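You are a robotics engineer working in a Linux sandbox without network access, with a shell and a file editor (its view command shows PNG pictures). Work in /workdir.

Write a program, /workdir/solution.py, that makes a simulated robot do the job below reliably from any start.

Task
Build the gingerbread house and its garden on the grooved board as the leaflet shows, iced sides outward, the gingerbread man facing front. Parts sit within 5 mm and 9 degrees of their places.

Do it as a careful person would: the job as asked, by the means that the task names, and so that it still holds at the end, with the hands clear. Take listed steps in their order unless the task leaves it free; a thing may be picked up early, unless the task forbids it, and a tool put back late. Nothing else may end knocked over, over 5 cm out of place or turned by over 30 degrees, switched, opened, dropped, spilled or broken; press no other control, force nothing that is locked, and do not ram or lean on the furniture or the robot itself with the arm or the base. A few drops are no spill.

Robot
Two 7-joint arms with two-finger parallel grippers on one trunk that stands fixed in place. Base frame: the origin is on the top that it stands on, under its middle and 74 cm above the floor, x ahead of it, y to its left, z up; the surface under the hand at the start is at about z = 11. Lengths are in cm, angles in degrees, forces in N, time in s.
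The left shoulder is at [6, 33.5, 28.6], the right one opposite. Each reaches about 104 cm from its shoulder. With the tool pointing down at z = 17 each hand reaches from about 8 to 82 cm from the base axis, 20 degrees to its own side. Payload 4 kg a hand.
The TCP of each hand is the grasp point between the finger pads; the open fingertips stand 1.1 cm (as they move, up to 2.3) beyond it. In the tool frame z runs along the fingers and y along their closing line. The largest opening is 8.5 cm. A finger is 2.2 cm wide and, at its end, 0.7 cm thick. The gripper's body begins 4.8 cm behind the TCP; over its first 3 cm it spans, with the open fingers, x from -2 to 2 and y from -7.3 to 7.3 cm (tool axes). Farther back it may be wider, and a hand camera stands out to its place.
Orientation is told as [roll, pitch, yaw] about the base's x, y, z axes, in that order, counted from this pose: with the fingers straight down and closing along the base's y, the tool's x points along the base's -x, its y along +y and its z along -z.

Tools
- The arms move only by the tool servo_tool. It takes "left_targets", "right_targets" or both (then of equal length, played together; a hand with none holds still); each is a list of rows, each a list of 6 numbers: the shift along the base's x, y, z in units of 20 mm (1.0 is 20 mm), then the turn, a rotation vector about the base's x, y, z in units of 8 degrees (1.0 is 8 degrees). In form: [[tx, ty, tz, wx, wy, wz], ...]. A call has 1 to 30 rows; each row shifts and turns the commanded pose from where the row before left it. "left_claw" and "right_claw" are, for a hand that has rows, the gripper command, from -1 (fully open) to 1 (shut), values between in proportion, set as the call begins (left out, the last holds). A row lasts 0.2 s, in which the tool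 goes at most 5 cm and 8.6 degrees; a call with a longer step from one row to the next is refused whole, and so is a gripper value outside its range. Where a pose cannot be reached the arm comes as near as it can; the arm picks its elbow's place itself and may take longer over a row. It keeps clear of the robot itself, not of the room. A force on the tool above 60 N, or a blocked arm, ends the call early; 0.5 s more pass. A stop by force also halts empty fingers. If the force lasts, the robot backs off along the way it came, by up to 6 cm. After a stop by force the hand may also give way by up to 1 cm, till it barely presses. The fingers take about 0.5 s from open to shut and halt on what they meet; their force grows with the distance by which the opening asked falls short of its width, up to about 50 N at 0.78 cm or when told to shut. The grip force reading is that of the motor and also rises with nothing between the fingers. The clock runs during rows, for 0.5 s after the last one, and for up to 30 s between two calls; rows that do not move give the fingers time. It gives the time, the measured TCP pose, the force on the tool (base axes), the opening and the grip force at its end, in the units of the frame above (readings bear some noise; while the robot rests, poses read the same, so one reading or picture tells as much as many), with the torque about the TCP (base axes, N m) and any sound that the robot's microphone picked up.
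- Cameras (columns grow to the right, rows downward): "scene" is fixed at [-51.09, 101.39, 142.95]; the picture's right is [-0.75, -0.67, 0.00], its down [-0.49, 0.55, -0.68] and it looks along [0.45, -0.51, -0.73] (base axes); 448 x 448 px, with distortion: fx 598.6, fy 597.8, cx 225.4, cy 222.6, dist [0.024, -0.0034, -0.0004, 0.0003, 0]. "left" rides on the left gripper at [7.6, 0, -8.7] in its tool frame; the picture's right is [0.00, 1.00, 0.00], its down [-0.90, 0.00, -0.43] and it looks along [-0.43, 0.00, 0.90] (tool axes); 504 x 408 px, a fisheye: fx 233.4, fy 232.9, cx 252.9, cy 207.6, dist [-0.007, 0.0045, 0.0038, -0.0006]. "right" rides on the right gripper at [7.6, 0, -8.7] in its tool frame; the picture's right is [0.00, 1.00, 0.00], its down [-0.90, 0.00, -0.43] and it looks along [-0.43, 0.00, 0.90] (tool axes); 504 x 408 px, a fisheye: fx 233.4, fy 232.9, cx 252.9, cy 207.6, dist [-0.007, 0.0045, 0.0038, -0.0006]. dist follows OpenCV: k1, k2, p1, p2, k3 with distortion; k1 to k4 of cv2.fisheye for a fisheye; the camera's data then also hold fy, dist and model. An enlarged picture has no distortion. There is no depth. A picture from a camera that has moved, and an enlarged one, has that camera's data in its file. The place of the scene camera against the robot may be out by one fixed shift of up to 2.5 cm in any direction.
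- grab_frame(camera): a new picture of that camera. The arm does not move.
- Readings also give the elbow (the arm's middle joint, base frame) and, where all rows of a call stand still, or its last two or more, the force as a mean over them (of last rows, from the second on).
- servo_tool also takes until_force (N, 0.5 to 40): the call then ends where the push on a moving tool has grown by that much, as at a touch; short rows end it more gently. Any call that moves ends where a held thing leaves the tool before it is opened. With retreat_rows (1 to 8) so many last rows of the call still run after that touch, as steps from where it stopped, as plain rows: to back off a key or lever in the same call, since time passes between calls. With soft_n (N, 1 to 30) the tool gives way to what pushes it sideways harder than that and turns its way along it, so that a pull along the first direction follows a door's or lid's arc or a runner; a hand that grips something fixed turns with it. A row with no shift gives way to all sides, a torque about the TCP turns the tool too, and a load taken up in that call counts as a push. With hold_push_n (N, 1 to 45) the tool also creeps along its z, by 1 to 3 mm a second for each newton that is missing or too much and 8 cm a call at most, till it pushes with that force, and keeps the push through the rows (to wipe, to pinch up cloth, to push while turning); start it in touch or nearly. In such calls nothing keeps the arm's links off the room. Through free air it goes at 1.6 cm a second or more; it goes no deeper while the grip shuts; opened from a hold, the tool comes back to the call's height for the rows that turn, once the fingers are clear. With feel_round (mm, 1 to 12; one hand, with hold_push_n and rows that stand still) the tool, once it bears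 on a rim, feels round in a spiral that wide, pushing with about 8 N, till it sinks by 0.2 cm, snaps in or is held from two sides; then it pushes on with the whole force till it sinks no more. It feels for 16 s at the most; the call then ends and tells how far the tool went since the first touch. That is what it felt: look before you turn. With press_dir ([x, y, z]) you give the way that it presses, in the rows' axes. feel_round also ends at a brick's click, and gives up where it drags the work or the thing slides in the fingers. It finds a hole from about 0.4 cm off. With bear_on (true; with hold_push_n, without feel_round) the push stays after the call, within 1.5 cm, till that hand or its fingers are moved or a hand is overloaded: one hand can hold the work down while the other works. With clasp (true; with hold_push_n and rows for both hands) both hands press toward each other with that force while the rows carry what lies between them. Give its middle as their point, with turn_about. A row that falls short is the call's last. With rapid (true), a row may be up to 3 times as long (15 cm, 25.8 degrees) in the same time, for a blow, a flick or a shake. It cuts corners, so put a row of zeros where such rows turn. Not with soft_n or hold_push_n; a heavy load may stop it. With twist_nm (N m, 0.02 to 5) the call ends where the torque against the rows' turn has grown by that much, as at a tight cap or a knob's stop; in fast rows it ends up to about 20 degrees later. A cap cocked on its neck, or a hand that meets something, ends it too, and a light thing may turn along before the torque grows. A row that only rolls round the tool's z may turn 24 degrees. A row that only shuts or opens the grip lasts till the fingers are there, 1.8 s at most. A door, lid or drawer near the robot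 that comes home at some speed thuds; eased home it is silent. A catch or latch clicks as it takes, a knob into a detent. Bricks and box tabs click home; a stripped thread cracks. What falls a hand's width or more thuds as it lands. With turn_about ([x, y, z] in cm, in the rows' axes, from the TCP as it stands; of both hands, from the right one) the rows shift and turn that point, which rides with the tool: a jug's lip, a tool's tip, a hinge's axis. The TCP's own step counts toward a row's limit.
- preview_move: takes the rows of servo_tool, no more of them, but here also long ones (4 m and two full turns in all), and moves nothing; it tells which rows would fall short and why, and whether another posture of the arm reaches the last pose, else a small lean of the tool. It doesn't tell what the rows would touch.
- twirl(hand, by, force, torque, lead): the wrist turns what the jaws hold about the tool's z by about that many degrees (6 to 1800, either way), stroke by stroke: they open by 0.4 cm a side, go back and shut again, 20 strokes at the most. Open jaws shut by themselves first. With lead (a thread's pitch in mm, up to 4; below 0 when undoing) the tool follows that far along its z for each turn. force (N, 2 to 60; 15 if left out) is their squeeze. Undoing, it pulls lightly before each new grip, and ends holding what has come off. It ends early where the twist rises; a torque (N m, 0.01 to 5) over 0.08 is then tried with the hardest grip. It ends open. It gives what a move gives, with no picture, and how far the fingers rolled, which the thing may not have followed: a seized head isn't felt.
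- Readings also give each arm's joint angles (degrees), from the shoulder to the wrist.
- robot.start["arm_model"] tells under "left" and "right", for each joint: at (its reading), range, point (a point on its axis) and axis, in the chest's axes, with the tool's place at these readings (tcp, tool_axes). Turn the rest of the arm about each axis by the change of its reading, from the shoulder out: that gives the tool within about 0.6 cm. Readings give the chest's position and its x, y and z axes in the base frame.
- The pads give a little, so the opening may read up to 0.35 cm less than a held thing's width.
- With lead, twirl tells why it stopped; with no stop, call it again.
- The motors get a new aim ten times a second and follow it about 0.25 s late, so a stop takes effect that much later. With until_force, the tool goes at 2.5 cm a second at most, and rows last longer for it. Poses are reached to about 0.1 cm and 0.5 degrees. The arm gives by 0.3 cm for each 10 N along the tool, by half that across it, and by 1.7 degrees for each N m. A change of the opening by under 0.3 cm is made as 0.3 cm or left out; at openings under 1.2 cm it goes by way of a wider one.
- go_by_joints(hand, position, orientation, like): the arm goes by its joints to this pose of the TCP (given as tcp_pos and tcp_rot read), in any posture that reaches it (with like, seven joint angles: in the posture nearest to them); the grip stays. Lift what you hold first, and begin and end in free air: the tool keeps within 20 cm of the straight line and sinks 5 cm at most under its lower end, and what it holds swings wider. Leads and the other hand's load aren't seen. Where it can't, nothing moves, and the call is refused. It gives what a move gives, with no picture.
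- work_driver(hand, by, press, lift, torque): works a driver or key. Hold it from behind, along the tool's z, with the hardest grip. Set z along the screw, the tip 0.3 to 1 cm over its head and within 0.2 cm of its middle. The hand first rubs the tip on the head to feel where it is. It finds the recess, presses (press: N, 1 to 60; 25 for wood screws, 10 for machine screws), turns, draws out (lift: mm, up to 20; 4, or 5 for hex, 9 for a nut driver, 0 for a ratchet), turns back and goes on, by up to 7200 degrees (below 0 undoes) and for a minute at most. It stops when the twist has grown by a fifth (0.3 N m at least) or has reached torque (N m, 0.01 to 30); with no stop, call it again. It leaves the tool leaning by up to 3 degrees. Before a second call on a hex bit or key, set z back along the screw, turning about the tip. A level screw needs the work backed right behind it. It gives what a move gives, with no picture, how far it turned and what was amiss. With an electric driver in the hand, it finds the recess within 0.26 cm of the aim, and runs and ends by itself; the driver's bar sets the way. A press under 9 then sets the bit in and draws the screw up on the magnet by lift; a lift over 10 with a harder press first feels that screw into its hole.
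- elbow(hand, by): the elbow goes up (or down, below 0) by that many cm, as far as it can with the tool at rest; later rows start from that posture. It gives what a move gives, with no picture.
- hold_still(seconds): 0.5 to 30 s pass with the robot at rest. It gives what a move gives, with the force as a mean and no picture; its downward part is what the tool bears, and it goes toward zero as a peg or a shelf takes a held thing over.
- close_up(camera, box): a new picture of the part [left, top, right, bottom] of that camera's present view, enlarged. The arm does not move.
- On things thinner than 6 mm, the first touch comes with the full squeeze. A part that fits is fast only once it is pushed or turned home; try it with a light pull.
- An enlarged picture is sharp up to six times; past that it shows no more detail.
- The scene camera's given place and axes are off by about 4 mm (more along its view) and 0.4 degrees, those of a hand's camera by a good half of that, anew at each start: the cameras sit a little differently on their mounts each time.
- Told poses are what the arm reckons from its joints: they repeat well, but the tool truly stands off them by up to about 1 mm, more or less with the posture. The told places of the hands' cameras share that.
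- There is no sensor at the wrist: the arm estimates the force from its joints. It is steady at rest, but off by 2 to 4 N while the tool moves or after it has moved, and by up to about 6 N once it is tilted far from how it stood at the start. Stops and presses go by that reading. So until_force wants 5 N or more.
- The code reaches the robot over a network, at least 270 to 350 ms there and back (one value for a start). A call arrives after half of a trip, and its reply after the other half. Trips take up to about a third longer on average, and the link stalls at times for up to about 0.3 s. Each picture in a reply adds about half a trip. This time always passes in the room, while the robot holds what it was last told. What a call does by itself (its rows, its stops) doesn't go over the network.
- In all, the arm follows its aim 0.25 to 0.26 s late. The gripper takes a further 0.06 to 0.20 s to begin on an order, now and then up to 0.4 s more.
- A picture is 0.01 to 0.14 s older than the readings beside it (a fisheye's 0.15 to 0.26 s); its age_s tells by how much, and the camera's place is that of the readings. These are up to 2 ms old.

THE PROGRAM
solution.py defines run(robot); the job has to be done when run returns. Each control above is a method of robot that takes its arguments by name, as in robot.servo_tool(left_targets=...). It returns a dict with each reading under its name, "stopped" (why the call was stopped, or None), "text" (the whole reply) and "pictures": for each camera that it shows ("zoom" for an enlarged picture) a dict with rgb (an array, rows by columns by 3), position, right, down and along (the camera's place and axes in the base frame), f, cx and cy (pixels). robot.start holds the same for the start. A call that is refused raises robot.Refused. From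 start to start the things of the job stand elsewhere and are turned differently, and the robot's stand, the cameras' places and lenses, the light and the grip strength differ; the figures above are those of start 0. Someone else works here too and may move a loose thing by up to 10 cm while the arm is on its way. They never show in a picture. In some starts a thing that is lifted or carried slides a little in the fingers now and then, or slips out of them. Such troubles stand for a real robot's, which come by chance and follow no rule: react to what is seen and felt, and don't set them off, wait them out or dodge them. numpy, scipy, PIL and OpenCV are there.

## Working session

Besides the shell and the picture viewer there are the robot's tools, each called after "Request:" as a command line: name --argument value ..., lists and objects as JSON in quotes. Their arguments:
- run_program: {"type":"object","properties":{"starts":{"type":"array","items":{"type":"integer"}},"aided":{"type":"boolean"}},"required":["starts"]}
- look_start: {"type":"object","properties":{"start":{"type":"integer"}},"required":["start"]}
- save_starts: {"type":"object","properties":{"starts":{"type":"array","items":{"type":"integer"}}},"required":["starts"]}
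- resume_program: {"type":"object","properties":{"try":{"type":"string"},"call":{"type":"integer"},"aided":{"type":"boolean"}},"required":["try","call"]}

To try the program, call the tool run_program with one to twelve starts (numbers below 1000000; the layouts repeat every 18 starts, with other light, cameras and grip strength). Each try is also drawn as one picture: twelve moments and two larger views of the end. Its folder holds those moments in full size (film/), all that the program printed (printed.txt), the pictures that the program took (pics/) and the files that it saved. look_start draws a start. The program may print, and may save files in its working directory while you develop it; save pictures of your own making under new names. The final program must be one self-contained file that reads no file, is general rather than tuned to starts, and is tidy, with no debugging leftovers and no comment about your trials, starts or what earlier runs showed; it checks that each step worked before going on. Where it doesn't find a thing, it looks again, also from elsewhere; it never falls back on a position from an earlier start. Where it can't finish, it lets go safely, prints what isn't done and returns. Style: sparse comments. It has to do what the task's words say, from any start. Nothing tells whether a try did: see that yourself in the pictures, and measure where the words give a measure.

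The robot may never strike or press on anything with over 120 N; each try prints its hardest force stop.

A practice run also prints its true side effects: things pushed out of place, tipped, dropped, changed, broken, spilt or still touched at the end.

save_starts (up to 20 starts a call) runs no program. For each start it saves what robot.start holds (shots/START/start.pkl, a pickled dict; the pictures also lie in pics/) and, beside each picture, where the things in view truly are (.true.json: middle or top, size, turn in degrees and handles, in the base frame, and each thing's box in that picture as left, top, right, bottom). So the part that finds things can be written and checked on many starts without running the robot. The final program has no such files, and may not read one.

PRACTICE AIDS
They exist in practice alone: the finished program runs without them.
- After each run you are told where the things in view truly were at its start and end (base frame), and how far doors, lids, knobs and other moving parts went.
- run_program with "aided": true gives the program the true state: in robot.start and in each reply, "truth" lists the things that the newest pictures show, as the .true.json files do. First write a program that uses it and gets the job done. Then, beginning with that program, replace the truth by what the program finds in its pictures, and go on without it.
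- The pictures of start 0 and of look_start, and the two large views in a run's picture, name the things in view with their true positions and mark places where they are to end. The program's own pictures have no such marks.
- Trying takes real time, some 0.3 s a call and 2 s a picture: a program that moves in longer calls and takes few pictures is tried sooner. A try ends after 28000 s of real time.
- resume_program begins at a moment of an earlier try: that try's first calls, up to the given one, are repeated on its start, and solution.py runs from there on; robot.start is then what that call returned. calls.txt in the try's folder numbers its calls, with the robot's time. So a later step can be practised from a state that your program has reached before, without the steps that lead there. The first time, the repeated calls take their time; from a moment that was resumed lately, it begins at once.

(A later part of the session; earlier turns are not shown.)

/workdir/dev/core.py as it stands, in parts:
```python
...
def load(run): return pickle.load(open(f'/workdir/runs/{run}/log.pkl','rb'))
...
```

```bash
cd /workdir; cat src/m5_plan.py
```

```text
# ---------------------------------------------------------------- planning

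Grasp = namedtuple("Grasp", "pose width ask wide cost")
Place = namedtuple("Place", "poses hovers lowering")
Route = namedtuple("Route", "poses over trail")
Plan = namedtuple("Plan", "hand part grasp place target")

FACE_GRIPS = {
    "wall": [(0.0, 6.4), (-3.0, 6.4), (3.0, 6.4)],
    "plain gable": [(0.0, 10.7)],
    "doorway gable": [(0.0, 10.7)],
    "door": [(0.0, 4.0), (0.0, 4.5)],
    "lower tree": [(0.0, 6.6), (0.0, 7.1)],
    "upper tree": [(0.0, 8.15)],
    "fence": [(0.0, 3.1), (0.0, 3.5), (-1.44, 3.4), (1.44, 3.4), (-2.6, 3.4), (2.6, 3.4)],
}


@cache
def grasps(kind):
    """Ways to hold a part: the tool's pose in the part's frame, and the openings for it."""
    found = []

    def add(x, z, beyond, yaws, leans, width, cost=0.0):
        ask, wide = (0.62, 2.0) if width == THICK else (width - 0.2, min(width + 1.4, WIDEST))
        for yaw, lean in itertools.product(yaws, {sign * lean for lean in leans for sign in (-1, 1)}):
            pose = hand_at((x, 0.0, z), yaw, lean) @ shift(z=beyond + drawn_back(width) - TIP)
            found.append(Grasp(pose, width, ask, wide, cost + (lean / 22) ** 2))

    for rank, (x, z) in enumerate(FACE_GRIPS.get(kind, [])):
        add(x, z, 1.35, (0, 180), (0, 15, 30, 45, 60), THICK, 0.3 * min(rank, 1) + 0.3 * abs(x))
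    if kind == "fence":
        add(0.0, 2.9, 0.7, (90, 270), (0, 15, 30, 45), 7.2, 6.0)
    elif kind == "man":
        add(0.0, 6.1, 0.6, (90, 270), (0, 15, 30), 2.0)
    elif kind == "post":
        add(0.0, 5.1, 0.85, range(0, 360, 30), (0, 15, 30, 45), 1.68)
    elif kind == "chimney":
        add(0.0, 3.9, 1.1, (0, 180), (0, 15, 30, 45), 2.8)
        add(0.0, 3.9, 1.1, (90, 270), (0, 15, 30, 45), 4.0, 0.5)
    elif kind == "roof":
        for yaw, (lean, beyond) in itertools.product(range(0, 360, 15), ((0, 0.58), (12, 0.45), (20, 0.33), (27, 0.24))):
            add(0.0, 1.55, beyond, [yaw], [lean], 2.12, abs(np.cos(np.radians(yaw))))
    return found


def groove(u, v, yaws, rise=0.0, depth=TOP - SEAT):
    """A place that a part is lowered into from a hover. Offsets from it are in the board's axes."""
    poses = [shift(u, v, SEAT + rise) @ turn("z", yaw) for yaw in yaws]
    return Place(poses, [(0.0, 0.0, depth + 0.45)], [(0.0, 0.0, 0.05)])


def wall_groove(side):
    """A wall goes in clear of the back gable and then slides up to it."""
    return groove(side * 5.15, 4.5, [side * 90])._replace(
        hovers=[(0.0, -0.35, 1.65)], lowering=[(0.0, -0.35, 0.15), (0.0, 0.1, 0.1)])


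def slope(side):
    pose = shift(side * 3.49, 4.5, SEAT + 9.59) @ turn("y", side * 39.85)
    up, out = -side * pose[:3, 0], pose[:3, 2]
    return Place([pose, pose @ turn("z", 180)], [0.5 * up + 1.2 * out], [0.45 * up + 0.05 * out, 0.05 * up])


PLACES = {
    "plain gable": [groove(0.0, 10.14, [180])],
    "wall": [wall_groove(-1), wall_groove(1)],
    "doorway gable": [groove(0.0, -1.14, [0])._replace(hovers=[(0.0, -0.35, 1.8), (0.0, 0.0, 1.65)])],
    "door": [groove(-2.2, -3.39, [-90, 90])],
    "roof": [slope(-1), slope(1)],
    "chimney": [groove(0.0, 7.5, [0, 180], rise=12.0, depth=0.6)],
    "lower tree": [groove(side * 10.6, -4.8, [0, 180]) for side in (-1, 1)],
    "upper tree": [groove(side * 10.6, -4.8, [-90, 90], rise=1.3, depth=6.5) for side in (-1, 1)],
    "man": [groove(4.2, -6.0, [0])],
    "fence": [groove(side * 8.5, -10.8, [0, 180]) for side in (-1, 1)],
    "post": [groove(side * 2.7, -10.8, range(0, 360, 30)) for side in (-1, 1)],
}


def backed(tool):
    return tool @ shift(z=-3.5)


def raised(tool):
    return shift(z=2.5) @ tool


def let_go(grasp):
    return round(min(grasp.width + 0.9, WIDEST), 1)


def hand_with(opening, part=None, held=None):
    """The solids of a hand and of the part that it holds, in the tool frame."""
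    return [(gripper(opening), np.eye(4))] + ([(part.shape, held)] if part else [])


def room(keys, bodies, solids, enough=0.1):
    """The least clearance of the bodies on their way through the keys; less than enough ends the check."""
    least = 2.0
    for tool, (shape, pose) in itertools.product(keys[:1] + (paced(keys, 0.3) if keys[1:] else []), bodies):
        least = min(least, carry(tool @ pose, shape.corners)[:, 2].min(), clearance(shape, tool @ pose, solids))
        if least < enough:
            break
    return least


class Planner:
    """Chooses hand, grasp and place for a part, and finds clear routes for the hands."""

    def __init__(self, arms, scene):
        self.arms, self.scene = arms, scene

    def station(self):
        """Where a held part is shown to the other hand's camera."""
        return carry(self.scene.board, (0.0, -6.5, 22.5))

    def shown(self, part, held):
        tool = hand_at((0.0, 0.0, 0.0), 180)
        return shift(*(self.station() - carry(tool @ held, part.shape.middle))) @ tool

    def rests(self, hand):
        """Where the free hand can watch from, best first, and then where it only keeps out of the way."""
        station, side, poses = self.station(), SIDE[hand], []
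        best = np.degrees(np.arccos(np.clip((28.0 - station[0]) / 29.0, 0.0, 0.5)))
        for bearing, distance, height in ((best, 29, 13.5), (best, 38, 18), (40, 34, 24), (best + 20, 36, 20)):
            tool = hand_at((0.0, 0.0, 0.0), side * bearing + 180, 35 - (height - 13.5))
            eye = station + carry(turn("z", side * bearing), (distance, 0.0, height))
            poses.append(shift(*(eye - (tool @ MOUNT)[:3, 3])) @ tool)
        for bearing, distance in ((15, 36), (45, 28), (75, 26), (110, 26)):
            place = carry(shift(*self.arms[hand].shoulder) @ turn("z", side * bearing), (distance, 0.0, 14.0))
            poses.append(hand_at(place, side * bearing + 180))
        return [tool for tool in poses
                if self.strain(hand, tool) < np.inf and room([tool], hand_with(WIDEST), self.scene.solids()) > 1.5]

    def rest_beside(self, hand, trail):
        """The best pose for the other hand while this one runs through the postures, or None."""
        other = OTHER[hand]
        return next((tool for tool in self.rests(other)
                     if self.apart({hand: trail, other: [self.arms[other].posture(tool)]})), None)

    def apart(self, trails):
        """Whether the arms keep clear of each other as they run through their postures together."""
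        for step in range(max(map(len, trails.values()))):
            left, right = (self.arms[hand].balls(trails[hand][:step + 1][-1]) for hand in HANDS)
            if (np.linalg.norm(left[:, None] - right, axis=2) - BALL_RADII - BALL_RADII[:, None]).min() < 1.5:
                return False
        return True

    def links_clear(self, hand, trail):
        """Whether the arm stays over the table and off the mast."""
        y0, y1 = self.scene.table()[2:]
        x, y, _ = np.concatenate([self.arms[hand].balls(joints)[4:-1] for joints in trail[::2]]).T
        return y0 + 5.0 < y.min() and y.max() < y1 + 10.0 and np.hypot(x, y).min() > 9.0

    def strain(self, hand, tool):
        """A cost for the posture that reaches a pose; infinite if none does."""
        arm = self.arms[hand]
        joints = arm.posture(tool)
        slack = arm.slack(joints)
        if slack < 3.0 or abs(joints[0]) > 135.0:
            return np.inf
        return max(0.0, 15.0 - slack) / 8 + max(0.0, 60.0 - joints[3]) / 15 + (abs(joints[6]) + abs(joints[4])) / 200

    def escapes(self, hand, tool, bodies, solids, ceiling):
        """Poses above the ceiling that lie in a clear straight line from the tool's."""
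        rise = ceiling - min(carry(tool @ pose, shape.corners)[:, 2].min() for shape, pose in bodies)
        if rise <= 0.0:
            return [tool]
        margin = min(0.8, room([tool], bodies, solids, -np.inf) - 0.1)
        ways = [(0.0, 0.0), *[tool[:2, 2] / tool[2, 2]] * int(-0.99 < tool[2, 2] < -0.45),
                *circle(0.6, corners=8), *circle(1.3, corners=8)]
        ends = (shift(x * rise, y * rise, rise) @ tool for x, y in ways)
        return list(itertools.islice((end for end in ends if self.strain(hand, end) < np.inf
                                      and room([tool, end], bodies, solids, margin) >= margin), 3))

    def route(self, hand, joints, lead, goals, bodies, without=None):
        """A way through the lead poses, over the top of things and down through the goals, or None.

        Route.over counts the poses before the way down. The part given as without isn't in the way.
        """
        arm, solids = self.arms[hand], self.scene.solids(without)
        lead = [arm.forward(joints)[0], *lead]
        opening, closing = (paced(keys, 0.35) if keys[1:] else [] for keys in (lead, goals))
        tops = [carry(part.pose, part.shape.corners)[:, 2].max() for part in self.scene.parts if part.place]
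        for ceiling in (max([13.0, *tops]) + 2.0, 22.0, 29.0):
            firsts, lasts = (self.escapes(hand, tool, bodies, solids, ceiling) for tool in (lead[-1], goals[0]))
            for first in firsts * bool(lasts):
                rise = arm.follow(joints, opening + paced([lead[-1], first]))
                for last in lasts * bool(rise):
                    sweep = arm.sweep(rise[-1], last)
                    poses = opening + paced([lead[-1], first, *sweep])
                    descent = paced([last, goals[0]], 0.8) * (last is not goals[0]) + closing
                    trail = arm.follow(joints, poses + descent)
                    if trail and self.links_clear(hand, trail) and all(
                            room([tool], bodies, solids) > 0.7 for tool in paced([first, *sweep])):
                        return Route(poses + descent, len(poses), trail)
        return None

    def hover(self, plan, offset, held):
        """The tool's pose that holds the part at an offset from its place."""
        return shift(*self.scene.board[:3, :3] @ offset) @ plan.target @ inverse(held)

    def way_down(self, plan, held):
        keys = [self.hover(plan, offset, held) for offset in plan.place.hovers + plan.place.lowering]
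        return [raised(keys[0]), *keys]

    def options(self, kind):
        """Plans for a part of that kind that the arms reach, with their costs."""
        places = [place for place in PLACES[kind] if all(part.place is not place for part in self.scene.parts)]
        for hand, grasp in itertools.product(HANDS, grasps(kind)):
            def cost(pose):
                crossing = SIDE[hand] * carry(inverse(self.scene.board), pose[:3, 3])[0]
                return np.clip(crossing / 5, 0.0, 3.0) + self.strain(hand, pose @ grasp.pose)

            picks = [(cost(part.pose), part) for part in self.scene.waiting(kind)]
            puts = [(cost(self.scene.board @ pose) + (kind != "post") * 0.3 * rank, place, self.scene.board @ pose)
                    for place in places for rank, pose in enumerate(place.poses)]
            for (first, part), (second, place, target) in itertools.product(picks, puts):
                if first + second < np.inf:
                    yield grasp.cost + first + second, Plan(hand, part, grasp, place, target)

    def pick_room(self, plan):
        tool, solids = plan.part.pose @ plan.grasp.pose, self.scene.solids(plan.part)
        return min(room([tool, backed(tool)], hand_with(plan.grasp.wide), solids),
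                   room([tool, raised(tool)], hand_with(plan.grasp.width), solids))

    def put_room(self, plan):
        keys, solids = self.way_down(plan, inverse(plan.grasp.pose)), self.scene.solids(plan.part)
        return min(room([keys[-1], backed(keys[-1])], hand_with(let_go(plan.grasp)), solids),
                   room(keys[::-1], hand_with(plan.grasp.width), solids))

    def fetching(self, plan, joints, lead=()):
        """The routes to the part and on to the station, and the other hand's pose meanwhile; or None."""
        hand, part, grasp = plan[:3]
        tool, held = part.pose @ grasp.pose, inverse(grasp.pose)
        there = self.route(hand, joints, lead, [backed(tool), tool], hand_with(grasp.wide), part)
        back = there and self.route(hand, there.trail[-1], [raised(tool)], [self.shown(part, held)],
                                    hand_with(grasp.width, part, held), part)
        rest = self.rest_beside(hand, there.trail[there.over:] + back.trail) if back else None
        return None if rest is None else (there, back, rest)

    def bringing(self, plan, joints, held):
        """The route from the station to the place and the other hand's pose meanwhile; or None."""
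        hand, part, grasp = plan[:3]
        keys = self.way_down(plan, held)
        route = self.route(hand, joints, [], keys[:2], hand_with(grasp.width, part, held), part)
        onward = route and self.arms[hand].follow(route.trail[-1], paced([*keys[1:], backed(keys[-1])]))
        rest = self.rest_beside(hand, route.trail + onward) if onward else None
        return None if rest is None else (route, rest)

    def plan(self, kind, joints):
        """The easiest plan with room to spare, else with less; None if there is none."""
        options, known = sorted(self.options(kind), key=lambda option: option[0]), {}

        def once(key, work, *arguments):
            if (work, key) not in known:
                known[work, key] = work(*arguments)
            return known[work, key]

        for margin, surcharge in ((0.5, 2.0), (0.3, 5.0), (0.12, np.inf)):
            for cost, plan in options:
                hand, pick, put = plan.hand, (id(plan.part), id(plan.grasp)), (id(plan.target), id(plan.grasp))
                if cost > options[0][0] + surcharge:
                    break
                if once(pick, self.pick_room, plan) >= margin and once(put, self.put_room, plan) >= margin:
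                    fetch = once((hand, pick), self.fetching, plan, joints[hand])
                    if fetch and once((hand, put), self.bringing, plan, fetch[1].trail[-1], inverse(plan.grasp.pose)):
                        return plan, fetch
        return None
```

```bash
cd /workdir; cat src/m6_job.py; cat dev/wrap.py dev/mk.sh dev/replay.py dev/v3.py dev/f.sh dev/core.py dev/u6.py
```

```text
# ---------------------------------------------------------------- the job

def report(*words):
    pass


class Builder:
    def __init__(self, robot):
        self.rig = Rig(robot)
        self.scene = Scene(self.rig.arms)
        self.planner = Planner(self.rig.arms, self.scene)
        self.errors = {}

    def move(self, paths, openings=None, **options):
        self.rig.move(paths, openings, **options)
        if self.rig.stopped:
            raise Trouble(self.rig.stopped)

    def travel(self, hand, route, rest, openings=None):
        """Takes a hand along its route and the other one to its rest, together where there is room."""
        rig, other, routes = self.rig, OTHER[hand], {hand: route}
        if np.abs(stride(rig.tools[other], rest)).max() > 0.3:
            routes[other] = self.planner.route(other, rig.joints[other], [], [rest], hand_with(WIDEST))
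            if routes[other] is None:
                raise Trouble("no way for the free hand")
        standing = {each: [rig.joints[each]] for each in HANDS}
        trails = standing | {each: routes[each].trail for each in routes}
        for turns in ([HANDS], [[other], [hand]], [[hand], [other]]):
            stages, steps = [], dict(standing)
            for movers in turns:
                stages.append(steps | {each: trails[each] for each in movers})
                steps = {each: trail[-1:] for each, trail in stages[-1].items()}
            if all(map(self.planner.apart, stages)):
                for movers in turns:
                    paths = {each: routes[each].poses for each in movers if each in routes}
                    if paths:
                        self.move(paths, {each: gap for each, gap in (openings or {}).items() if each in paths}, rest=1)
                return
        raise Trouble("the arms are in each other's way")

    def get_ready(self):
        """Brings both hands in over the table, from wherever they start."""
        rig, paths = self.rig, {}
        for hand, arm in rig.arms.items():
            joints, keys = rig.joints[hand].copy(), [rig.tools[hand]]
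            x, y = keys[0][:2, 3] - arm.shoulder[:2]
            outward = SIDE[hand] * np.degrees(np.arctan2(y, x))
            if outward > 25.0:
                for index, by in [(1, -np.clip(joints[1], -10.0, 10.0))] * 4 + [(0, outward - 15.0)] * 4:
                    joints[index] += by / 4
                    keys.append(arm.forward(joints)[0])
            paths[hand] = paced(keys + [lifted(keys[-1], 38.0)], 0.6)
        rig.move(paths)
        for hand in sorted(HANDS, key=lambda each: SIDE[each] * rig.tools[each][1, 3]):
            rig.jump(hand, hand_at((42.0, SIDE[hand] * 19.0, 38.0), 180))

    def survey(self):
        rig, scene = self.rig, self.scene
        views = {hand: [rig.look(hand)] for hand in HANDS}
        if not scene.find_fixtures([views[hand][0] for hand in HANDS]):
            raise Trouble("the board and the racks are not in view")
        for outward, z, yaw, lean in ((2.0, 32.0, 90, 0), (0.0, 30.0, 270, 12)):
            paths = {}
            for hand, side in SIDE.items():
                goal = hand_at(scene.racks[hand][:3, 3] + [-7.0, side * outward, z], side * yaw, lean)
                paths[hand] = paced([rig.tools[hand], *rig.arms[hand].sweep(rig.joints[hand], goal)])
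            self.move(paths, rest=1)
            for hand in HANDS:
                views[hand].append(rig.look(hand))
        rig.mounts, scene.board = calibrate(views, scene.board)
        for hand in HANDS:
            for view in views[hand]:
                view.pose = view.tool @ rig.mounts[hand]
        views = views["left"] + views["right"]
        scene.measure_fixtures(views)
        for kind, count in LOOSE.items():
            scene.find_loose(kind, views, scene.table() + [1, -1, 1, -1], count)

    def find_again(self, hand, part):
        """Measures a part's pose from just above it; tells whether it is still about where it was."""
        view, before = self.rig.look(hand), part.pose
        if part.rack:
            self.scene.measure_rack(part.rack, [view], [0.3, 0.3, 0.03, 0.1, 0.1, 1.0], [0.5, 0.3, 0.2])
        else:
            self.scene.parts.remove(part)
            region = np.repeat(before[:2, 3], 2) + [-13, 13, -13, 13]
            found = self.scene.find_loose(part.kind, [view], region, 1)
            if not found:
                return False
            part.pose = min((found[0].pose @ turn("z", yaw) for yaw in (0, 180)),
                            key=lambda pose: part.shape.miss(pose, before))
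            self.scene.parts[-1] = part
        report("again", part, before)
        return part.shape.miss(part.pose, before) < 1.0

    def grip(self, hand, grasp):
        """Closes the fingers just enough to hold a biscuit without crushing it."""
        for less in (0.0, 0.06, 0.12, 0.18):
            self.move({}, {hand: grasp.ask - less}, rest=2)
            report("grip", hand, grasp)
            if self.rig.squeeze[hand] > 2.0:
                return
            if grasp.width == THICK:
                break
            self.move({}, {hand: grasp.wide}, rest=1)
        raise Trouble("nothing between the fingers")

    def fetch(self, kind):
        """Picks up a part of that kind and brings it to the station."""
        rig, planner = self.rig, self.planner
        for _ in range(4):
            chosen = planner.plan(kind, rig.joints)
            if chosen is None:
                raise Trouble("no way to reach it")
            plan, (there, _, rest) = chosen
            hand, part, grasp = plan[:3]
            report("plan", plan)
            above = Route(there.poses[:there.over], there.over, there.trail[:there.over + 1])
            self.travel(hand, above, rest, {hand: 0.0, OTHER[hand]: WIDEST})
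            if self.find_again(hand, part):
                break
        else:
            raise Trouble("it is not where it was seen")
        tool, held = part.pose @ grasp.pose, inverse(grasp.pose)
        self.move({hand: paced([rig.tools[hand], backed(tool)], 0.8) + paced([backed(tool), tool], 0.35)},
                  {hand: grasp.wide})
        self.grip(hand, grasp)
        part.rack = None
        self.show(plan, held, [raised(tool)])
        return plan

    def show(self, plan, held, lead):
        hand, part, grasp = plan[:3]
        route = self.planner.route(hand, self.rig.joints[hand], lead, [self.planner.shown(part, held)],
                                   hand_with(grasp.width, part, held), part)
        rest = self.planner.rest_beside(hand, route.trail) if route else None
        if rest is None:
            raise Trouble("no way to the station")
        self.travel(hand, route, rest)
        rest = self.planner.rest_beside(hand, route.trail[-1:])
        self.travel(hand, Route([], 0, route.trail[-1:]), rest)

    def register(self, hand, view, carried):
        """Measures the error of the hand's told pose against the board."""
        view.hide(self.scene.robot + self.scene.part_solids())
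        seen = fit(BOARD, self.scene.board, [view], [0.15, 0.15, 0.15, 0.25, 0.25, 0.25], [0.5, 0.3, 0.15])
        error = self.scene.board @ inverse(seen.pose) if seen.found > 40 and seen.share > 0.5 else np.eye(4)
        self.errors[hand] = (view.tool, error)
        report("register", hand, view, seen)

    def watch(self, hand, part, held):
        """Both cameras' views of a part by a hand, and that hand's true pose."""
        rig, scene, other = self.rig, self.scene, OTHER[hand]
        own = rig.look(hand)
        part.pose = part.pose if held is None else own.tool @ held
        self.register(hand, own, part)
        if other not in self.errors or np.abs(stride(self.errors[other][0], rig.tools[other])).max() > 0.03:
            self.register(other, rig.look(other, carry(scene.board, BOARD.corners)), part)
        margin = np.concatenate([1.2 * np.eye(3), -1.2 * np.eye(3)])
        side = rig.look(other, (carry(part.pose, part.shape.corners)[:, None] + margin).reshape(-1, 3))
        behind = scene.part_solids(part) + [(RACK, pose) for pose in scene.racks.values()]
        for each, view in ((hand, own), (other, side)):
            view.pose = self.errors[each][1] @ view.pose
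            view.hide(behind)
        return [own, side], self.errors[hand][1] @ own.tool

    def inspect(self, plan, held):
        """Measures how the part lies in the fingers."""
        views, tool = self.watch(plan.hand, plan.part, held)
        seen = fit(plan.part.shape, tool @ held, views, [0.5, 0.5, 0.5, 5, 5, 5], [1.0, 0.6, 0.35, 0.2, 0.12])
        report("inspect", plan, views, seen, tool @ held)
        if seen.share < 0.4:
            raise Trouble("the part is not seen in the fingers")
        return inverse(tool) @ seen.pose

    def steer(self, plan, offset, held):
        """Brings the part to an offset from its place, by the last measure of the hand's error."""
        hand, shape = plan.hand, plan.part.shape
        goal = inverse(self.errors[hand][1]) @ self.planner.hover(plan, offset, held)
        for _ in range(3):
            if shape.miss(self.rig.tools[hand] @ held, goal @ held) < 0.05:
                break
            self.move({hand: paced([self.rig.tools[hand], goal], 0.2)}, rest=1)
            report("steer", plan, goal, held)

    def place(self, plan):
        rig, planner = self.rig, self.planner
        hand, part, grasp, place, target = plan
        held = self.inspect(plan, inverse(grasp.pose))
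        way = planner.bringing(plan, rig.joints[hand], held)
        if way is None:
            raise Trouble("no way to its place")
        self.travel(hand, *way)
        for offset in place.hovers:
            if offset is not place.hovers[0]:
                self.steer(plan, offset, held)
            views, tool = self.watch(hand, part, held)
            seen = fit(part.shape, tool @ held, views, [0.1, 0.1, 0.1, 0.7, 0.7, 0.7], [0.4, 0.25, 0.15, 0.1])
            report("hover", plan, views, seen, tool @ held)
            held = inverse(tool) @ seen.pose
            self.steer(plan, offset, held)
        keys = [inverse(self.errors[hand][1]) @ planner.hover(plan, offset, held) for offset in place.lowering]
        rig.move({hand: paced([rig.tools[hand], *keys], 0.1)}, until_force=8.0)
        report("lowered", plan, keys[-1], held)
        views, tool = self.watch(hand, part, held)
        seen = fit(part.shape, tool @ held, views, [0.3, 0.3, 0.3, 3, 3, 3], [0.6, 0.3, 0.15], floor=TOP + 0.15)
        report("seated", plan, views, seen, target)
        tool = rig.tools[hand]
        self.move({hand: [tool, tool] + paced([tool, backed(tool)], 0.35)}, {hand: let_go(grasp)})
        part.pose, part.place = target, place
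        views, _ = self.watch(hand, part, None)
        seen = fit(part.shape, target, views, [0.3, 0.3, 0.3, 3, 3, 3], [0.6, 0.3, 0.15], floor=TOP + 0.15)
        report("released", plan, views, seen, target)

    def build(self):
        for kind, places in PLACES.items():
            for _ in places:
                self.place(self.fetch(kind))


def run(robot):
    builder = Builder(robot)
    try:
        builder.get_ready()
        builder.survey()
        builder.build()
    except Trouble as trouble:
        print("Not finished:", trouble)


# ================= development wrapper
import pickle as _pk, time as _tm, traceback as _tb
LIMIT = 99
_log, _notes, _snaps, _B = [], [], [], [None]
class _Done(Exception): pass
class _Rec:
    def __init__(s, robot): s._r, s.start, s.Refused = robot, robot.start, robot.Refused
    def __getattr__(s, name):
        def call(**k):
            try: r = getattr(s._r, name)(**k)
            except s._r.Refused as e:
                _log.append((name, k, dict(refused=str(e)))); raise
            q = dict(r); q['pictures'] = {c: {a: b for a, b in p.items() if a != 'rgb'} for c, p in r.get('pictures', {}).items()}
            _log.append((name, k, q)); return r
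        return call
def _f(v, n=2): return '(' + ' '.join(f'{x:.{n}f}' for x in np.ravel(v)) + ')'
def _d(a, b):
    d = difference(a, b); return _f(d[:3]) + _f(np.degrees(d[3:]), 1)
def _truth(shape, pose):
    for n, k, r in _log[::-1]:
        if r.get('truth'):
            c = carry(pose, shape.middle); t = min(r['truth'], key=lambda t: np.linalg.norm(c - t['centre']))
            return f" T {t['name'][:9]}{_f(_B[0].scene.board[:3,:3].T @ (t['centre'] - c), 2)} y{wrap(t['yaw']-heading(pose)):.0f} t{t['tilt']}" if np.linalg.norm(c - t['centre']) < 3 else ''
    return ''
def _force(h): return _f(next(r for n, k, r in _log[::-1] if h + '_wrist_force' in r)[h + '_wrist_force'], 1)
def report(tag, *a):
    b = _B[0]; rig = b.rig; s = ''
    if tag == 'plan':
        p = a[0]; s = f"== {p.part.kind} {p.hand} g{_f(p.grasp.pose[:3,3],1)} z{_f(p.grasp.pose[:3,2])} at {_f(p.part.pose[:2,3],0)} to {_f((inverse(b.scene.board)@p.target)[:2,3],1)} j{_f(rig.joints[p.hand],0)}"
    elif tag == 'again': s = _d(a[1], a[0].pose) + _truth(a[0].shape, a[0].pose)
    elif tag == 'grip': s = f"{rig.opening[a[0]]:.2f} {rig.squeeze[a[0]]:.1f}N F{_force(a[0])}"
    elif tag == 'register': s = f"{a[0]} {a[2].found}/{a[2].expected} {_d(b.scene.board, a[2].pose)}"
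    elif tag in ('inspect', 'hover', 'seated', 'released', 'verify'):
        p, views, seen, ref = a[:4]
        s = f"{seen.found}/{seen.expected} {_d(ref, seen.pose)} sd{_f(np.sqrt(np.diag(seen.covariance))[:3])}{_truth(p.part.shape, seen.pose)} g{rig.opening[p.hand]:.2f}/{rig.squeeze[p.hand]:.1f}"
    elif tag in ('steer', 'lowered'):
        p, goal, held = a; s = _d(goal @ held, rig.tools[p.hand] @ held) + f" F{_force(p.hand)} {rig.stopped or ''}"
    else: s = ' '.join(map(str, a))
    t = next((r['time_s'] for n, k, r in _log[::-1] if 'time_s' in r), 0)
    _notes.append(f'{len(_log)} {t:.0f}s {tag} {s}')
    if HOOK: HOOK(tag, *a)
HOOK = None
_init, _fetch, _run = Builder.__init__, Builder.fetch, run
def _init2(s, robot): _B[0] = s; _init(s, robot)
def _fetch2(s, kind):
    sc = s.scene
    if sum(p.place is not None for p in sc.parts) >= LIMIT: raise _Done()
    _snaps.append(dict(call=len(_log), board=sc.board, leaflet=sc.leaflet, racks=dict(sc.racks), mounts=s.rig.mounts, kind=kind,
        parts=[(p.kind, p.pose, p.rack, None if p.place is None else [x is p.place for x in PLACES[p.kind]].index(True)) for p in sc.parts]))
    return _fetch(s, kind)
Builder.__init__, Builder.fetch = _init2, _fetch2
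def run(robot):
    try: _run(_Rec(robot))
    except _Done: pass
    except Exception: print(_tb.format_exc()[-700:])
    finally:
        print('placed', sum(p.place is not None for p in _B[0].scene.parts))
        if type(robot).__name__ != 'Replay':
            _pk.dump(dict(log=_log, snaps=_snaps, start={k: ({c: {a: b for a, b in p.items() if a != 'rgb'} for c, p in v.items()} if k == 'pictures' else v) for k, v in robot.start.items()}), open('log.pkl', 'wb'))
            open('notes.txt', 'w').write('\n'.join(_notes) + '\n')
#!/bin/bash
cd /workdir; cat src/m*.py dev/wrap.py > solution.py; [ -n "$1" ] && echo "$1" >> solution.py; python3 -m py_compile solution.py && echo built; date
import core
from core import *
import json,os
exec(compile(open('/workdir/dev/wrap.py').read(),'wrap','exec'),core.__dict__)
def rundir(run): return glob.glob(f'/workdir/runs/{run}' if '_' in run and run[0].isdigit() and 'start' in run else f'/workdir/runs/{run}*')[0]
class Stop(Exception): pass
class Replay:
    replay=True
    class Refused(Exception): pass
    def __init__(s,run,until=10**9):
        s.dir=rundir(run); d=pickle.load(open(s.dir+'/log.pkl','rb')); s.log,s.snaps,s.start=d['log'],d['snaps'],d['start']; s.i=0; s.until=until
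        files=sorted(f for f in os.listdir(s.dir+'/pics') if f.endswith('png') and not f.startswith('000')); files.sort(key=lambda f:int(f.split('_')[0]))
        s.files={}; k=0
        for i,(n,_,r) in enumerate(s.log):
            if n in('grab_frame','close_up') and 'refused' not in r: s.files[i]=files[k]; k+=1
        for c,p in s.start['pictures'].items(): p['rgb']=cv2.imread(f'{s.dir}/pics/000_{c}.png')[...,::-1]
    def reply(s,i):
        r=dict(s.log[i][2])
        if i in s.files: r['pictures']={c:dict(p,rgb=cv2.imread(f'{s.dir}/pics/{s.files[i]}')[...,::-1]) for c,p in r['pictures'].items()}
        return r
    def __getattr__(s,name):
        def call(**k):
            if s.i>=min(len(s.log),s.until): raise core._Done()
            if s.log[s.i][0]!=name: print('diverged at',s.i,name,s.log[s.i][0]); raise core._Done()
            s.i+=1; r=s.reply(s.i-1)
            if 'refused' in r: raise s.Refused(r['refused'])
            return r
        return call
def play(run,hook=None,until=10**9):
    core._log.clear(); core._notes.clear(); core.HOOK=hook; core.run(Replay(run,until)); return list(core._notes)
if __name__=='__main__':
    # replay.py run tags calls_from calls_to
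    run,tags=sys.argv[1],sys.argv[2].split(','); lo,hi=int(sys.argv[3]),int(sys.argv[4]); ims=[]; names=[]
    def hook(tag,*a):
        if tag in tags and len(core._log)>=lo:
            if tag=='register': items=[(a[1],BOARD,a[2].pose)]
            else: items=[(v,a[0].part.shape,a[2].pose) for v in a[1]]
            for v,sh,pose in items:
                im=overlay(v,[(sh,pose)],2); px=v.project(carry(pose,sh.corners))*2; c=(px.min(0)+px.max(0))/2; h=min(np.ptp(px,axis=0).max()/2+25,400)
                im=cv2.getRectSubPix(im,(int(2*h),int(2*h)),tuple(map(float,c))); ims.append(cv2.resize(im,(480,480),interpolation=cv2.INTER_AREA)); names.append(f'{len(core._log)} {tag}')
    n=play(run,hook,hi)
    if len(sys.argv)>5: print('\n'.join(x for x in n if int(x.split()[0])>=lo))
    if ims: save('dev/a.png',mont(ims,4,names))
from replay import *
run,lo,hi=sys.argv[1],int(sys.argv[2]),int(sys.argv[3]); R=Replay(run); ims=[];names=[]
for i in range(lo-1,min(hi,len(R.log))):
    n,k,r=R.log[i]; r=R.reply(i)
    if r.get('pictures'):
        for c,p in r['pictures'].items(): ims.append(cv2.resize(np.ascontiguousarray(p['rgb']),None,fx=400/p['rgb'].shape[1],fy=400/p['rgb'].shape[1],interpolation=cv2.INTER_AREA)); names.append(f"{i+1} {k['camera']}")
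    else: print(i+1,n,{a:(len(b) if 'targets' in a else b) for a,b in k.items()},[(h[0],r[h+'_tcp_pos'],r[h+'_wrist_force'],r[h+'_opening'],r[h+'_gripper_force']) for h in HANDS if h+'_targets' in k],r['stopped'],[l for l in r['text'].split('\n') if 'sound' in l or 'hear' in l])
if ims: save('dev/a.png',mont(ims,4,names))
f () 
{ 
    sed -E 's/ sd\([^)]*\)//; s/-0\.00/0.00/g; s/([ (-])0\.([0-9])/\1.\2/g; s/ j\(.*//' | cut -d' ' -f1,3- | cut -c1-130
}
import glob,pickle,sys,time
for f in sorted(glob.glob('/workdir/src/m*.py')): exec(compile(open(f).read(),f,'exec'))
np.set_printoptions(precision=3,suppress=True,linewidth=170)
sys.path.insert(0,'/workdir/dev')
from lg import mont,save
def load(run): return pickle.load(open(f'/workdir/runs/{run}/log.pkl','rb'))
def overlay(view,items,z=2,crop=None):
    im=cv2.resize(np.clip(view.rgb*255,0,255).astype(np.uint8),None,fx=z,fy=z,interpolation=cv2.INTER_CUBIC)
    hid=cv2.resize(view.hidden,None,fx=z,fy=z,interpolation=cv2.INTER_NEAREST)>0
    im[hid]=(im[hid]*0.7+np.array([50,0,70])).astype(np.uint8)
    for shape,pose in items:
        P,px,n=visible_outline(view,shape,pose)
        if not len(P): continue
        o,c=edge_offsets(view.layer(shape.colour),px,n,3)
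        for p,oo,cc in zip(px,o,c):
            cv2.circle(im,tuple(np.round(((p+.5)*z-.5)*8).astype(int)),8 if z>1 else 4,(0,0,255) if abs(oo)<1.5 and cc>.07 else (255,0,255),-1,shift=3)
    return im
from core import *
S=pickle.load(open('dev/scenes.pkl','rb'))
def make(st):
    start=pickle.load(open(f'shots/{st}/start.pkl','rb')); arms={h:Arm(h,start) for h in HANDS}
    sc=Scene(arms); d=S[st]; sc.board,sc.leaflet,sc.racks=d['board'],d['leaflet'],d['racks']; sc.parts=[Part(*p) for p in d['parts']]
    return arms,sc,Planner(arms,sc)
def home(arms,pl): return {h:arms[h].toward(arms[h].posture(pl.rests(h)[0]),pl.rests(h)[0]) for h in HANDS}
def idx(pl,h,t): return [np.allclose(t,r) for r in pl.rests(h)].index(True)
if __name__=='__main__':
  for st in (eval(sys.argv[1]) if len(sys.argv)>1 else range(18)):
    arms,sc,pl=make(st); q=home(arms,pl); out=[]; T=time.time(); rows=0
    for kind,places in PLACES.items():
        for _ in places:
            t=time.time(); r=pl.plan(kind,q); mark=''
            if r is None: q=home(arms,pl); r=pl.plan(kind,q); mark='J'
            if r is None: out.append(f'{kind}:FAIL'); continue
            p,(there,back,rest)=r; h=p.hand; o=OTHER[h]; g=p.grasp; held=inverse(g.pose); rm=min(pl.pick_room(p),pl.put_room(p))
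            route,rest2=pl.bringing(p,back.trail[-1],held); keys=pl.way_down(p,held)
            q[h]=arms[h].follow(route.trail[-1],paced([*keys[1:],backed(keys[-1])]))[-1]; rows+=len(there.poses+back.poses+route.poses)
            for goal in (rest,pl.rest_beside(h,back.trail[-1:]),rest2):
                r=pl.route(o,q[o],[],[goal],hand_with(8.5))
                if r is None: mark+='?'
                else: q[o]=r.trail[-1]
            p.part.pose,p.part.place,p.part.rack=p.target,p.place,None
            lean=np.degrees(np.arccos(-g.pose[2,2])); i,j=idx(pl,o,rest),idx(pl,o,rest2)
            out.append(f"{kind[:2]}{h[0].upper()}{mark}"+(f"{lean:.0f}" if lean>1 else '')+('e' if g.width==7.2 else '')+(f'r{i}{j}' if i or j else '')+(f'm{rm:.2f}' if rm<.3 else '')+(f"[{time.time()-t:.0f}s]" if time.time()-t>3.5 else '')+(f"(j3={q[h][2]:.0f})" if abs(q[h][2])>50 else ''))
    print(st,' '.join(out),rows,f'{time.time()-T:.0f}s',flush=True)
```

```bash
cd /workdir; ls runs/013_start8 runs/013_start8/film | head -40; for s in 0 2 3; do echo "--- $s"; grep -n "chimney" runs/013_start$s/notes.txt | head -2; tail -5 runs/013_start$s/notes.txt | cut -c1-200; done
```

```text
runs/013_start8:
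calls.txt
film
film.png
log.pkl
notes.txt
pics
printed.txt
solution.py

runs/013_start8/film:
00_0s.png
01_33s.png
02_68s.png
03_97s.png
04_125s.png
05_159s.png
06_213s.png
07_268s.png
08_336s.png
09_419s.png
10_546s.png
11_651s.png
--- 0
143:190 295s plan == chimney right g(-0.0 0.0 5.1) z(0.00 0.00 -1.00) at (39 -43) to (0.0 7.5) j(-12 -5 -10 117 -37 74 -74)
192 301s again (0.10 -0.11 0.00)(0.0 0.0 0.3)
194 306s grip 2.56 0.1N F(0.3 -2.4 1.2)
196 308s grip 2.56 0.0N F(0.4 -2.4 1.2)
198 312s grip 2.48 0.0N F(0.3 -2.3 1.2)
200 315s grip 2.36 0.1N F(0.2 -2.4 1.2)
--- 2
139:186 281s plan == chimney right g(-0.0 0.0 5.1) z(0.00 0.00 -1.00) at (60 -17) to (0.0 7.5) j(-7 39 -42 112 -30 36 3)
188 286s again (0.09 -0.08 0.00)(0.0 0.0 0.0)
190 290s grip 2.64 0.0N F(0.7 0.8 -0.9)
192 293s grip 2.52 0.1N F(0.7 0.8 -0.9)
194 295s grip 2.44 0.0N F(0.7 0.8 -0.9)
196 298s grip 2.44 0.1N F(0.7 0.8 -0.9)
--- 3
143:188 284s plan == chimney right g(-0.0 0.0 5.1) z(0.00 0.00 -1.00) at (60 -26) to (0.0 7.5) j(16 43 -20 83 -20 67 16)
186 284s register right 199/200 (0.04 -0.07 0.19)(-0.3 -0.2 0.0)
187 284s register left 361/361 (0.19 0.07 -0.05)(0.0 0.2 0.1)
188 284s released 75/77 (0.15 0.30 -0.03)(-0.4 0.1 -0.1) sd(0.09 0.04 0.04) g2.99/0.0
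188 284s plan == chimney right g(-0.0 0.0 5.1) z(0.00 0.00 -1.00) at (60 -26) to (0.0 7.5) j(16 43 -20 83 -20 67 16)
190 290s again (0.14 -0.18 0.00)(0.0 0.0 -0.1)
```

View /workdir/start0/pics/000_scene.png

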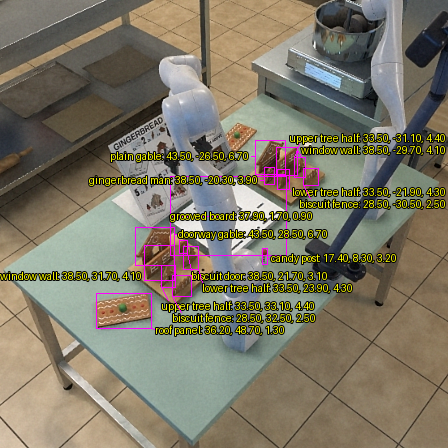

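```bash
cd /workdir/dev; for a in "013_start0 192 200" "013_start2 188 196" "013_start3 190 193" ; do echo "--- $a"; (cd ..; python3 dev/v3.py $a | cut -c1-260); done; cd ..; python3 - <<'E'
import pickle
d=pickle.load(open('runs/013_start0/log.pkl','rb'))
for i in (192,193): print(d['log'][i][2]['text'][:1500]); print()
E
```

```text
--- 013_start0 192 200
193 servo_tool {'right_targets': 8, 'right_claw': 0.011764705882353121} [('r', [39.12, -42.82, 5.08], [0.3, -2.5, 1.2], 4.16, 0.1)] None []
194 servo_tool {'right_targets': 2, 'right_claw': 0.3882352941176471} [('r', [39.11, -42.82, 5.07], [0.3, -2.4, 1.2], 2.56, 0.1)] None []
195 servo_tool {'right_targets': 1, 'right_claw': 0.011764705882353121} [('r', [39.11, -42.82, 5.07], [0.4, -2.4, 1.2], 4.16, 0.0)] None []
196 servo_tool {'right_targets': 2, 'right_claw': 0.4023529411764707} [('r', [39.11, -42.82, 5.07], [0.4, -2.4, 1.2], 2.56, 0.0)] None []
197 servo_tool {'right_targets': 1, 'right_claw': 0.011764705882353121} [('r', [39.11, -42.82, 5.06], [0.3, -2.5, 1.2], 4.16, 0.0)] None []
198 servo_tool {'right_targets': 2, 'right_claw': 0.41647058823529426} [('r', [39.11, -42.82, 5.06], [0.3, -2.3, 1.2], 2.48, 0.0)] None []
199 servo_tool {'right_targets': 1, 'right_claw': 0.011764705882353121} [('r', [39.11, -42.82, 5.06], [0.3, -2.4, 1.2], 4.16, 0.1)] None []
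200 servo_tool {'right_targets': 2, 'right_claw': 0.4305882352941177} [('r', [39.11, -42.83, 5.06], [0.2, -2.4, 1.2], 2.36, 0.1)] None []
--- 013_start2 188 196
189 servo_tool {'right_targets': 8, 'right_claw': 0.011764705882353121} [('r', [60.17, -17.08, 5.02], [0.5, 0.9, -0.6], 4.23, 0.1)] None []
190 servo_tool {'right_targets': 2, 'right_claw': 0.3882352941176471} [('r', [60.15, -17.11, 5.02], [0.7, 0.8, -0.9], 2.64, 0.0)] None []
191 servo_tool {'right_targets': 1, 'right_claw': 0.011764705882353121} [('r', [60.15, -17.11, 5.02], [0.7, 0.8, -0.9], 4.23, 0.1)] None []
192 servo_tool {'right_targets': 2, 'right_claw': 0.4023529411764707} [('r', [60.15, -17.11, 5.02], [0.7, 0.8, -0.9], 2.52, 0.1)] None []
193 servo_tool {'right_targets': 1, 'right_claw': 0.011764705882353121} [('r', [60.15, -17.11, 5.02], [0.7, 0.8, -0.9], 4.23, 0.1)] None []
194 servo_tool {'right_targets': 2, 'right_claw': 0.41647058823529426} [('r', [60.15, -17.11, 5.02], [0.7, 0.8, -0.9], 2.44, 0.0)] None []
195 servo_tool {'right_targets': 1, 'right_claw': 0.011764705882353121} [('r', [60.15, -17.11, 5.02], [0.7, 0.8, -0.8], 4.23, 0.0)] None []
196 servo_tool {'right_targets': 2, 'right_claw': 0.4305882352941177} [('r', [60.15, -17.11, 5.02], [0.7, 0.8, -0.9], 2.44, 0.1)] None []
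--- 013_start3 190 193
191 servo_tool {'right_targets': 8, 'right_claw': 0.011764705882353121} [('r', [60.42, -26.28, 5.09], [0.3, -0.9, 0.6], 4.24, 0.1)] None []
192 servo_tool {'right_targets': 2, 'right_claw': 0.3882352941176471} [('r', [60.43, -26.26, 5.12], [0.3, -0.9, 0.5], 2.6, 0.1)] stopped in row 2 (right hand): the held thing left the tool; the commanded pose is now the measured one ['heard: crash']
time_s: 304.3
left_tcp_pos: [31.5, 19.61, 33.18]
left_tcp_rot: [-0.1, -35.4, -89.9]
left_wrist_force: [0.6, -1.1, -0.1]
left_moment: [0.24, 0.16, -0.11]
left_opening: 8.51
left_gripper_force: 0.0
left_joint angles: [9.3, -5.0, 18.1, 117.4, -34.5, 76.1, -70.3]
left_elbow: [2.69, 34.09, 70.49]
right_tcp_pos: [39.12, -42.82, 5.08]
right_tcp_rot: [0.3, 0.1, 125.9]
right_wrist_force: [0.3, -2.5, 1.2]
right_moment: [0.51, -0.09, 0.12]
right_opening: 4.16
right_gripper_force: 0.1
right_joint angles: [-16.6, 31.0, -0.1, 124.7, 0.8, 24.5, -38.3]
right_elbow: [26.6, -39.7, 64.7]
right joints allow a turn about the tool's z of: [210.0, -280.0]
chest position: [-0.01, 0.02, 28.58]
chest axes: [[1.0, 0.0, 0.0], [0.0, 1.0, 0.0], [0.0, 0.0, 1.0]]

time_s: 305.8
left_tcp_pos: [31.5, 19.61, 33.18]
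left_tcp_rot: [-0.1, -35.4, -89.9]
left_wrist_force: [0.5, -1.3, -0.2]
left_mean force: [0.56, -1.22, -0.15]
left_moment: [0.25, 0.16, -0.1]
left_opening: 8.51
left_gripper_force: 0.1
left_joint angles: [9.3, -5.0, 18.1, 117.4, -34.5, 76.1, -70.3]
left_elbow: [2.69, 34.09, 70.49]
right_tcp_pos: [39.11, -42.82, 5.07]
right_tcp_rot: [0.2, 0.1, 125.9]
right_wrist_force: [0.3, -2.4, 1.2]
right_mean force: [0.3, -2.43, 1.23]
right_moment: [0.51, -0.09, 0.12]
right_opening: 2.56
right_gripper_force: 0.1
right_joint angles: [-16.6, 31.0, -0.1, 124.7, 0.8, 24.4, -38.3]
right_elbow: [26.6, -39.7, 64.7]
right joints allow a turn about the tool's z of: [210.0, -280.0]
chest position: [-0.01, 0.02, 28.58]
chest axes: [[1.0, 0.0, 0.0], [0.0, 1.0, 0.0], [0.0, 0.0, 1.0]]
```

View /workdir/runs/013_start8/film.png

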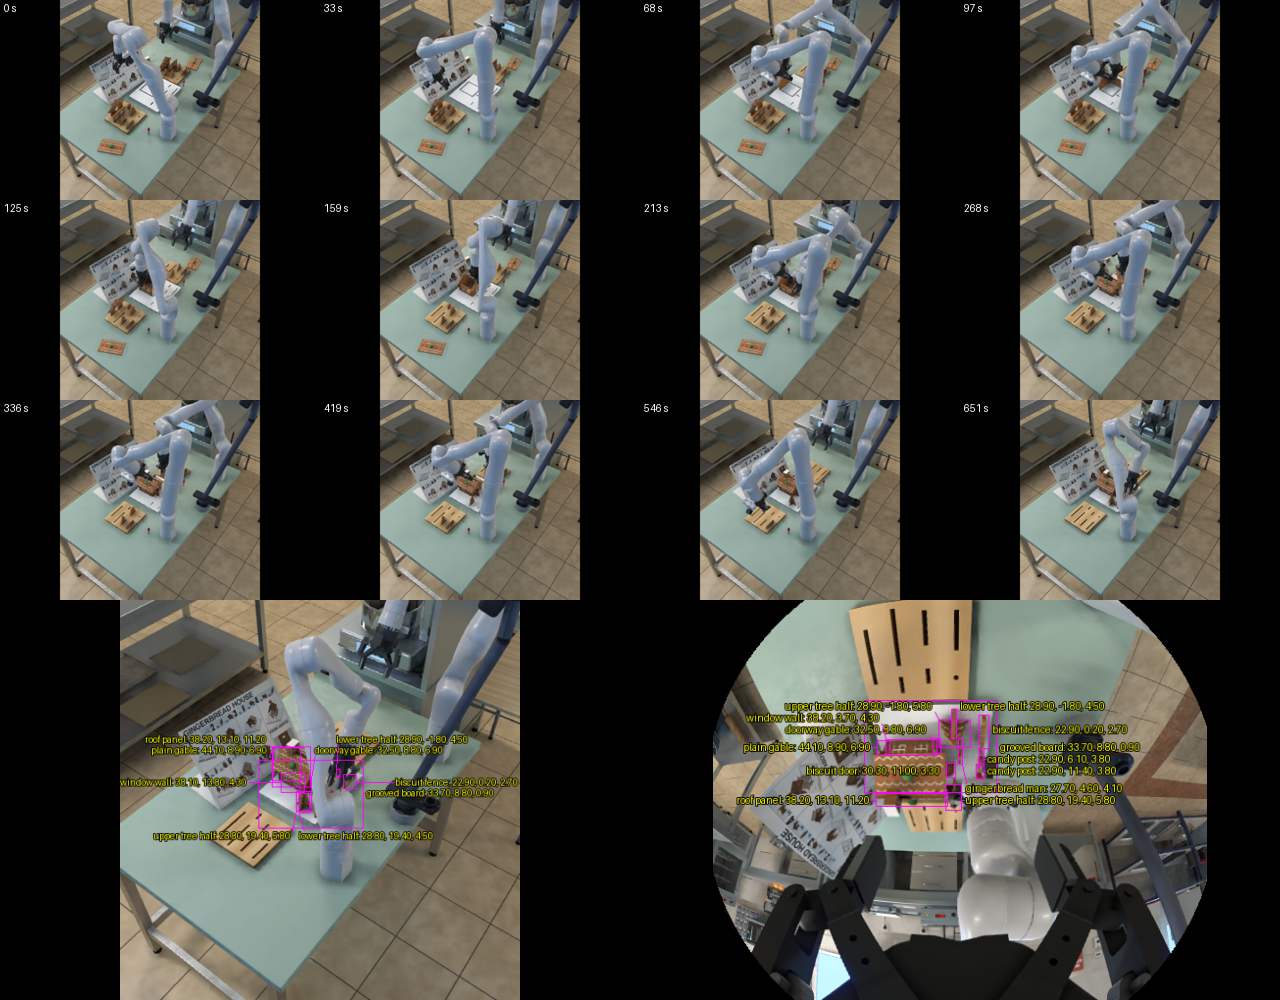

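```bash
cd /workdir; python3 - <<'E'
import cv2,numpy as np
ims=[cv2.imread(f'runs/013_start{s}/film.png')[600:1000] for s in (0,2,3)]
cv2.imwrite('dev/a.png',np.vstack(ims))
E
ls runs/013_start0/film; cat runs/013_start0/printed.txt; tail -12 runs/013_start0/calls.txt | cut -c1-200
```

```text
00_0s.png
01_25s.png
02_47s.png
03_67s.png
04_91s.png
05_109s.png
06_133s.png
07_160s.png
08_190s.png
09_232s.png
10_272s.png
11_317s.png
Not finished: nothing between the fingers
placed 7
190 296.9 s close_up
191 301.2 s servo_tool
192 301.6 s grab_frame
193 304.3 s servo_tool
194 305.8 s servo_tool
195 307.1 s servo_tool
196 308.5 s servo_tool
197 309.9 s servo_tool
198 311.6 s servo_tool
199 313.2 s servo_tool
200 314.7 s servo_tool
201 316.4 s servo_tool
```

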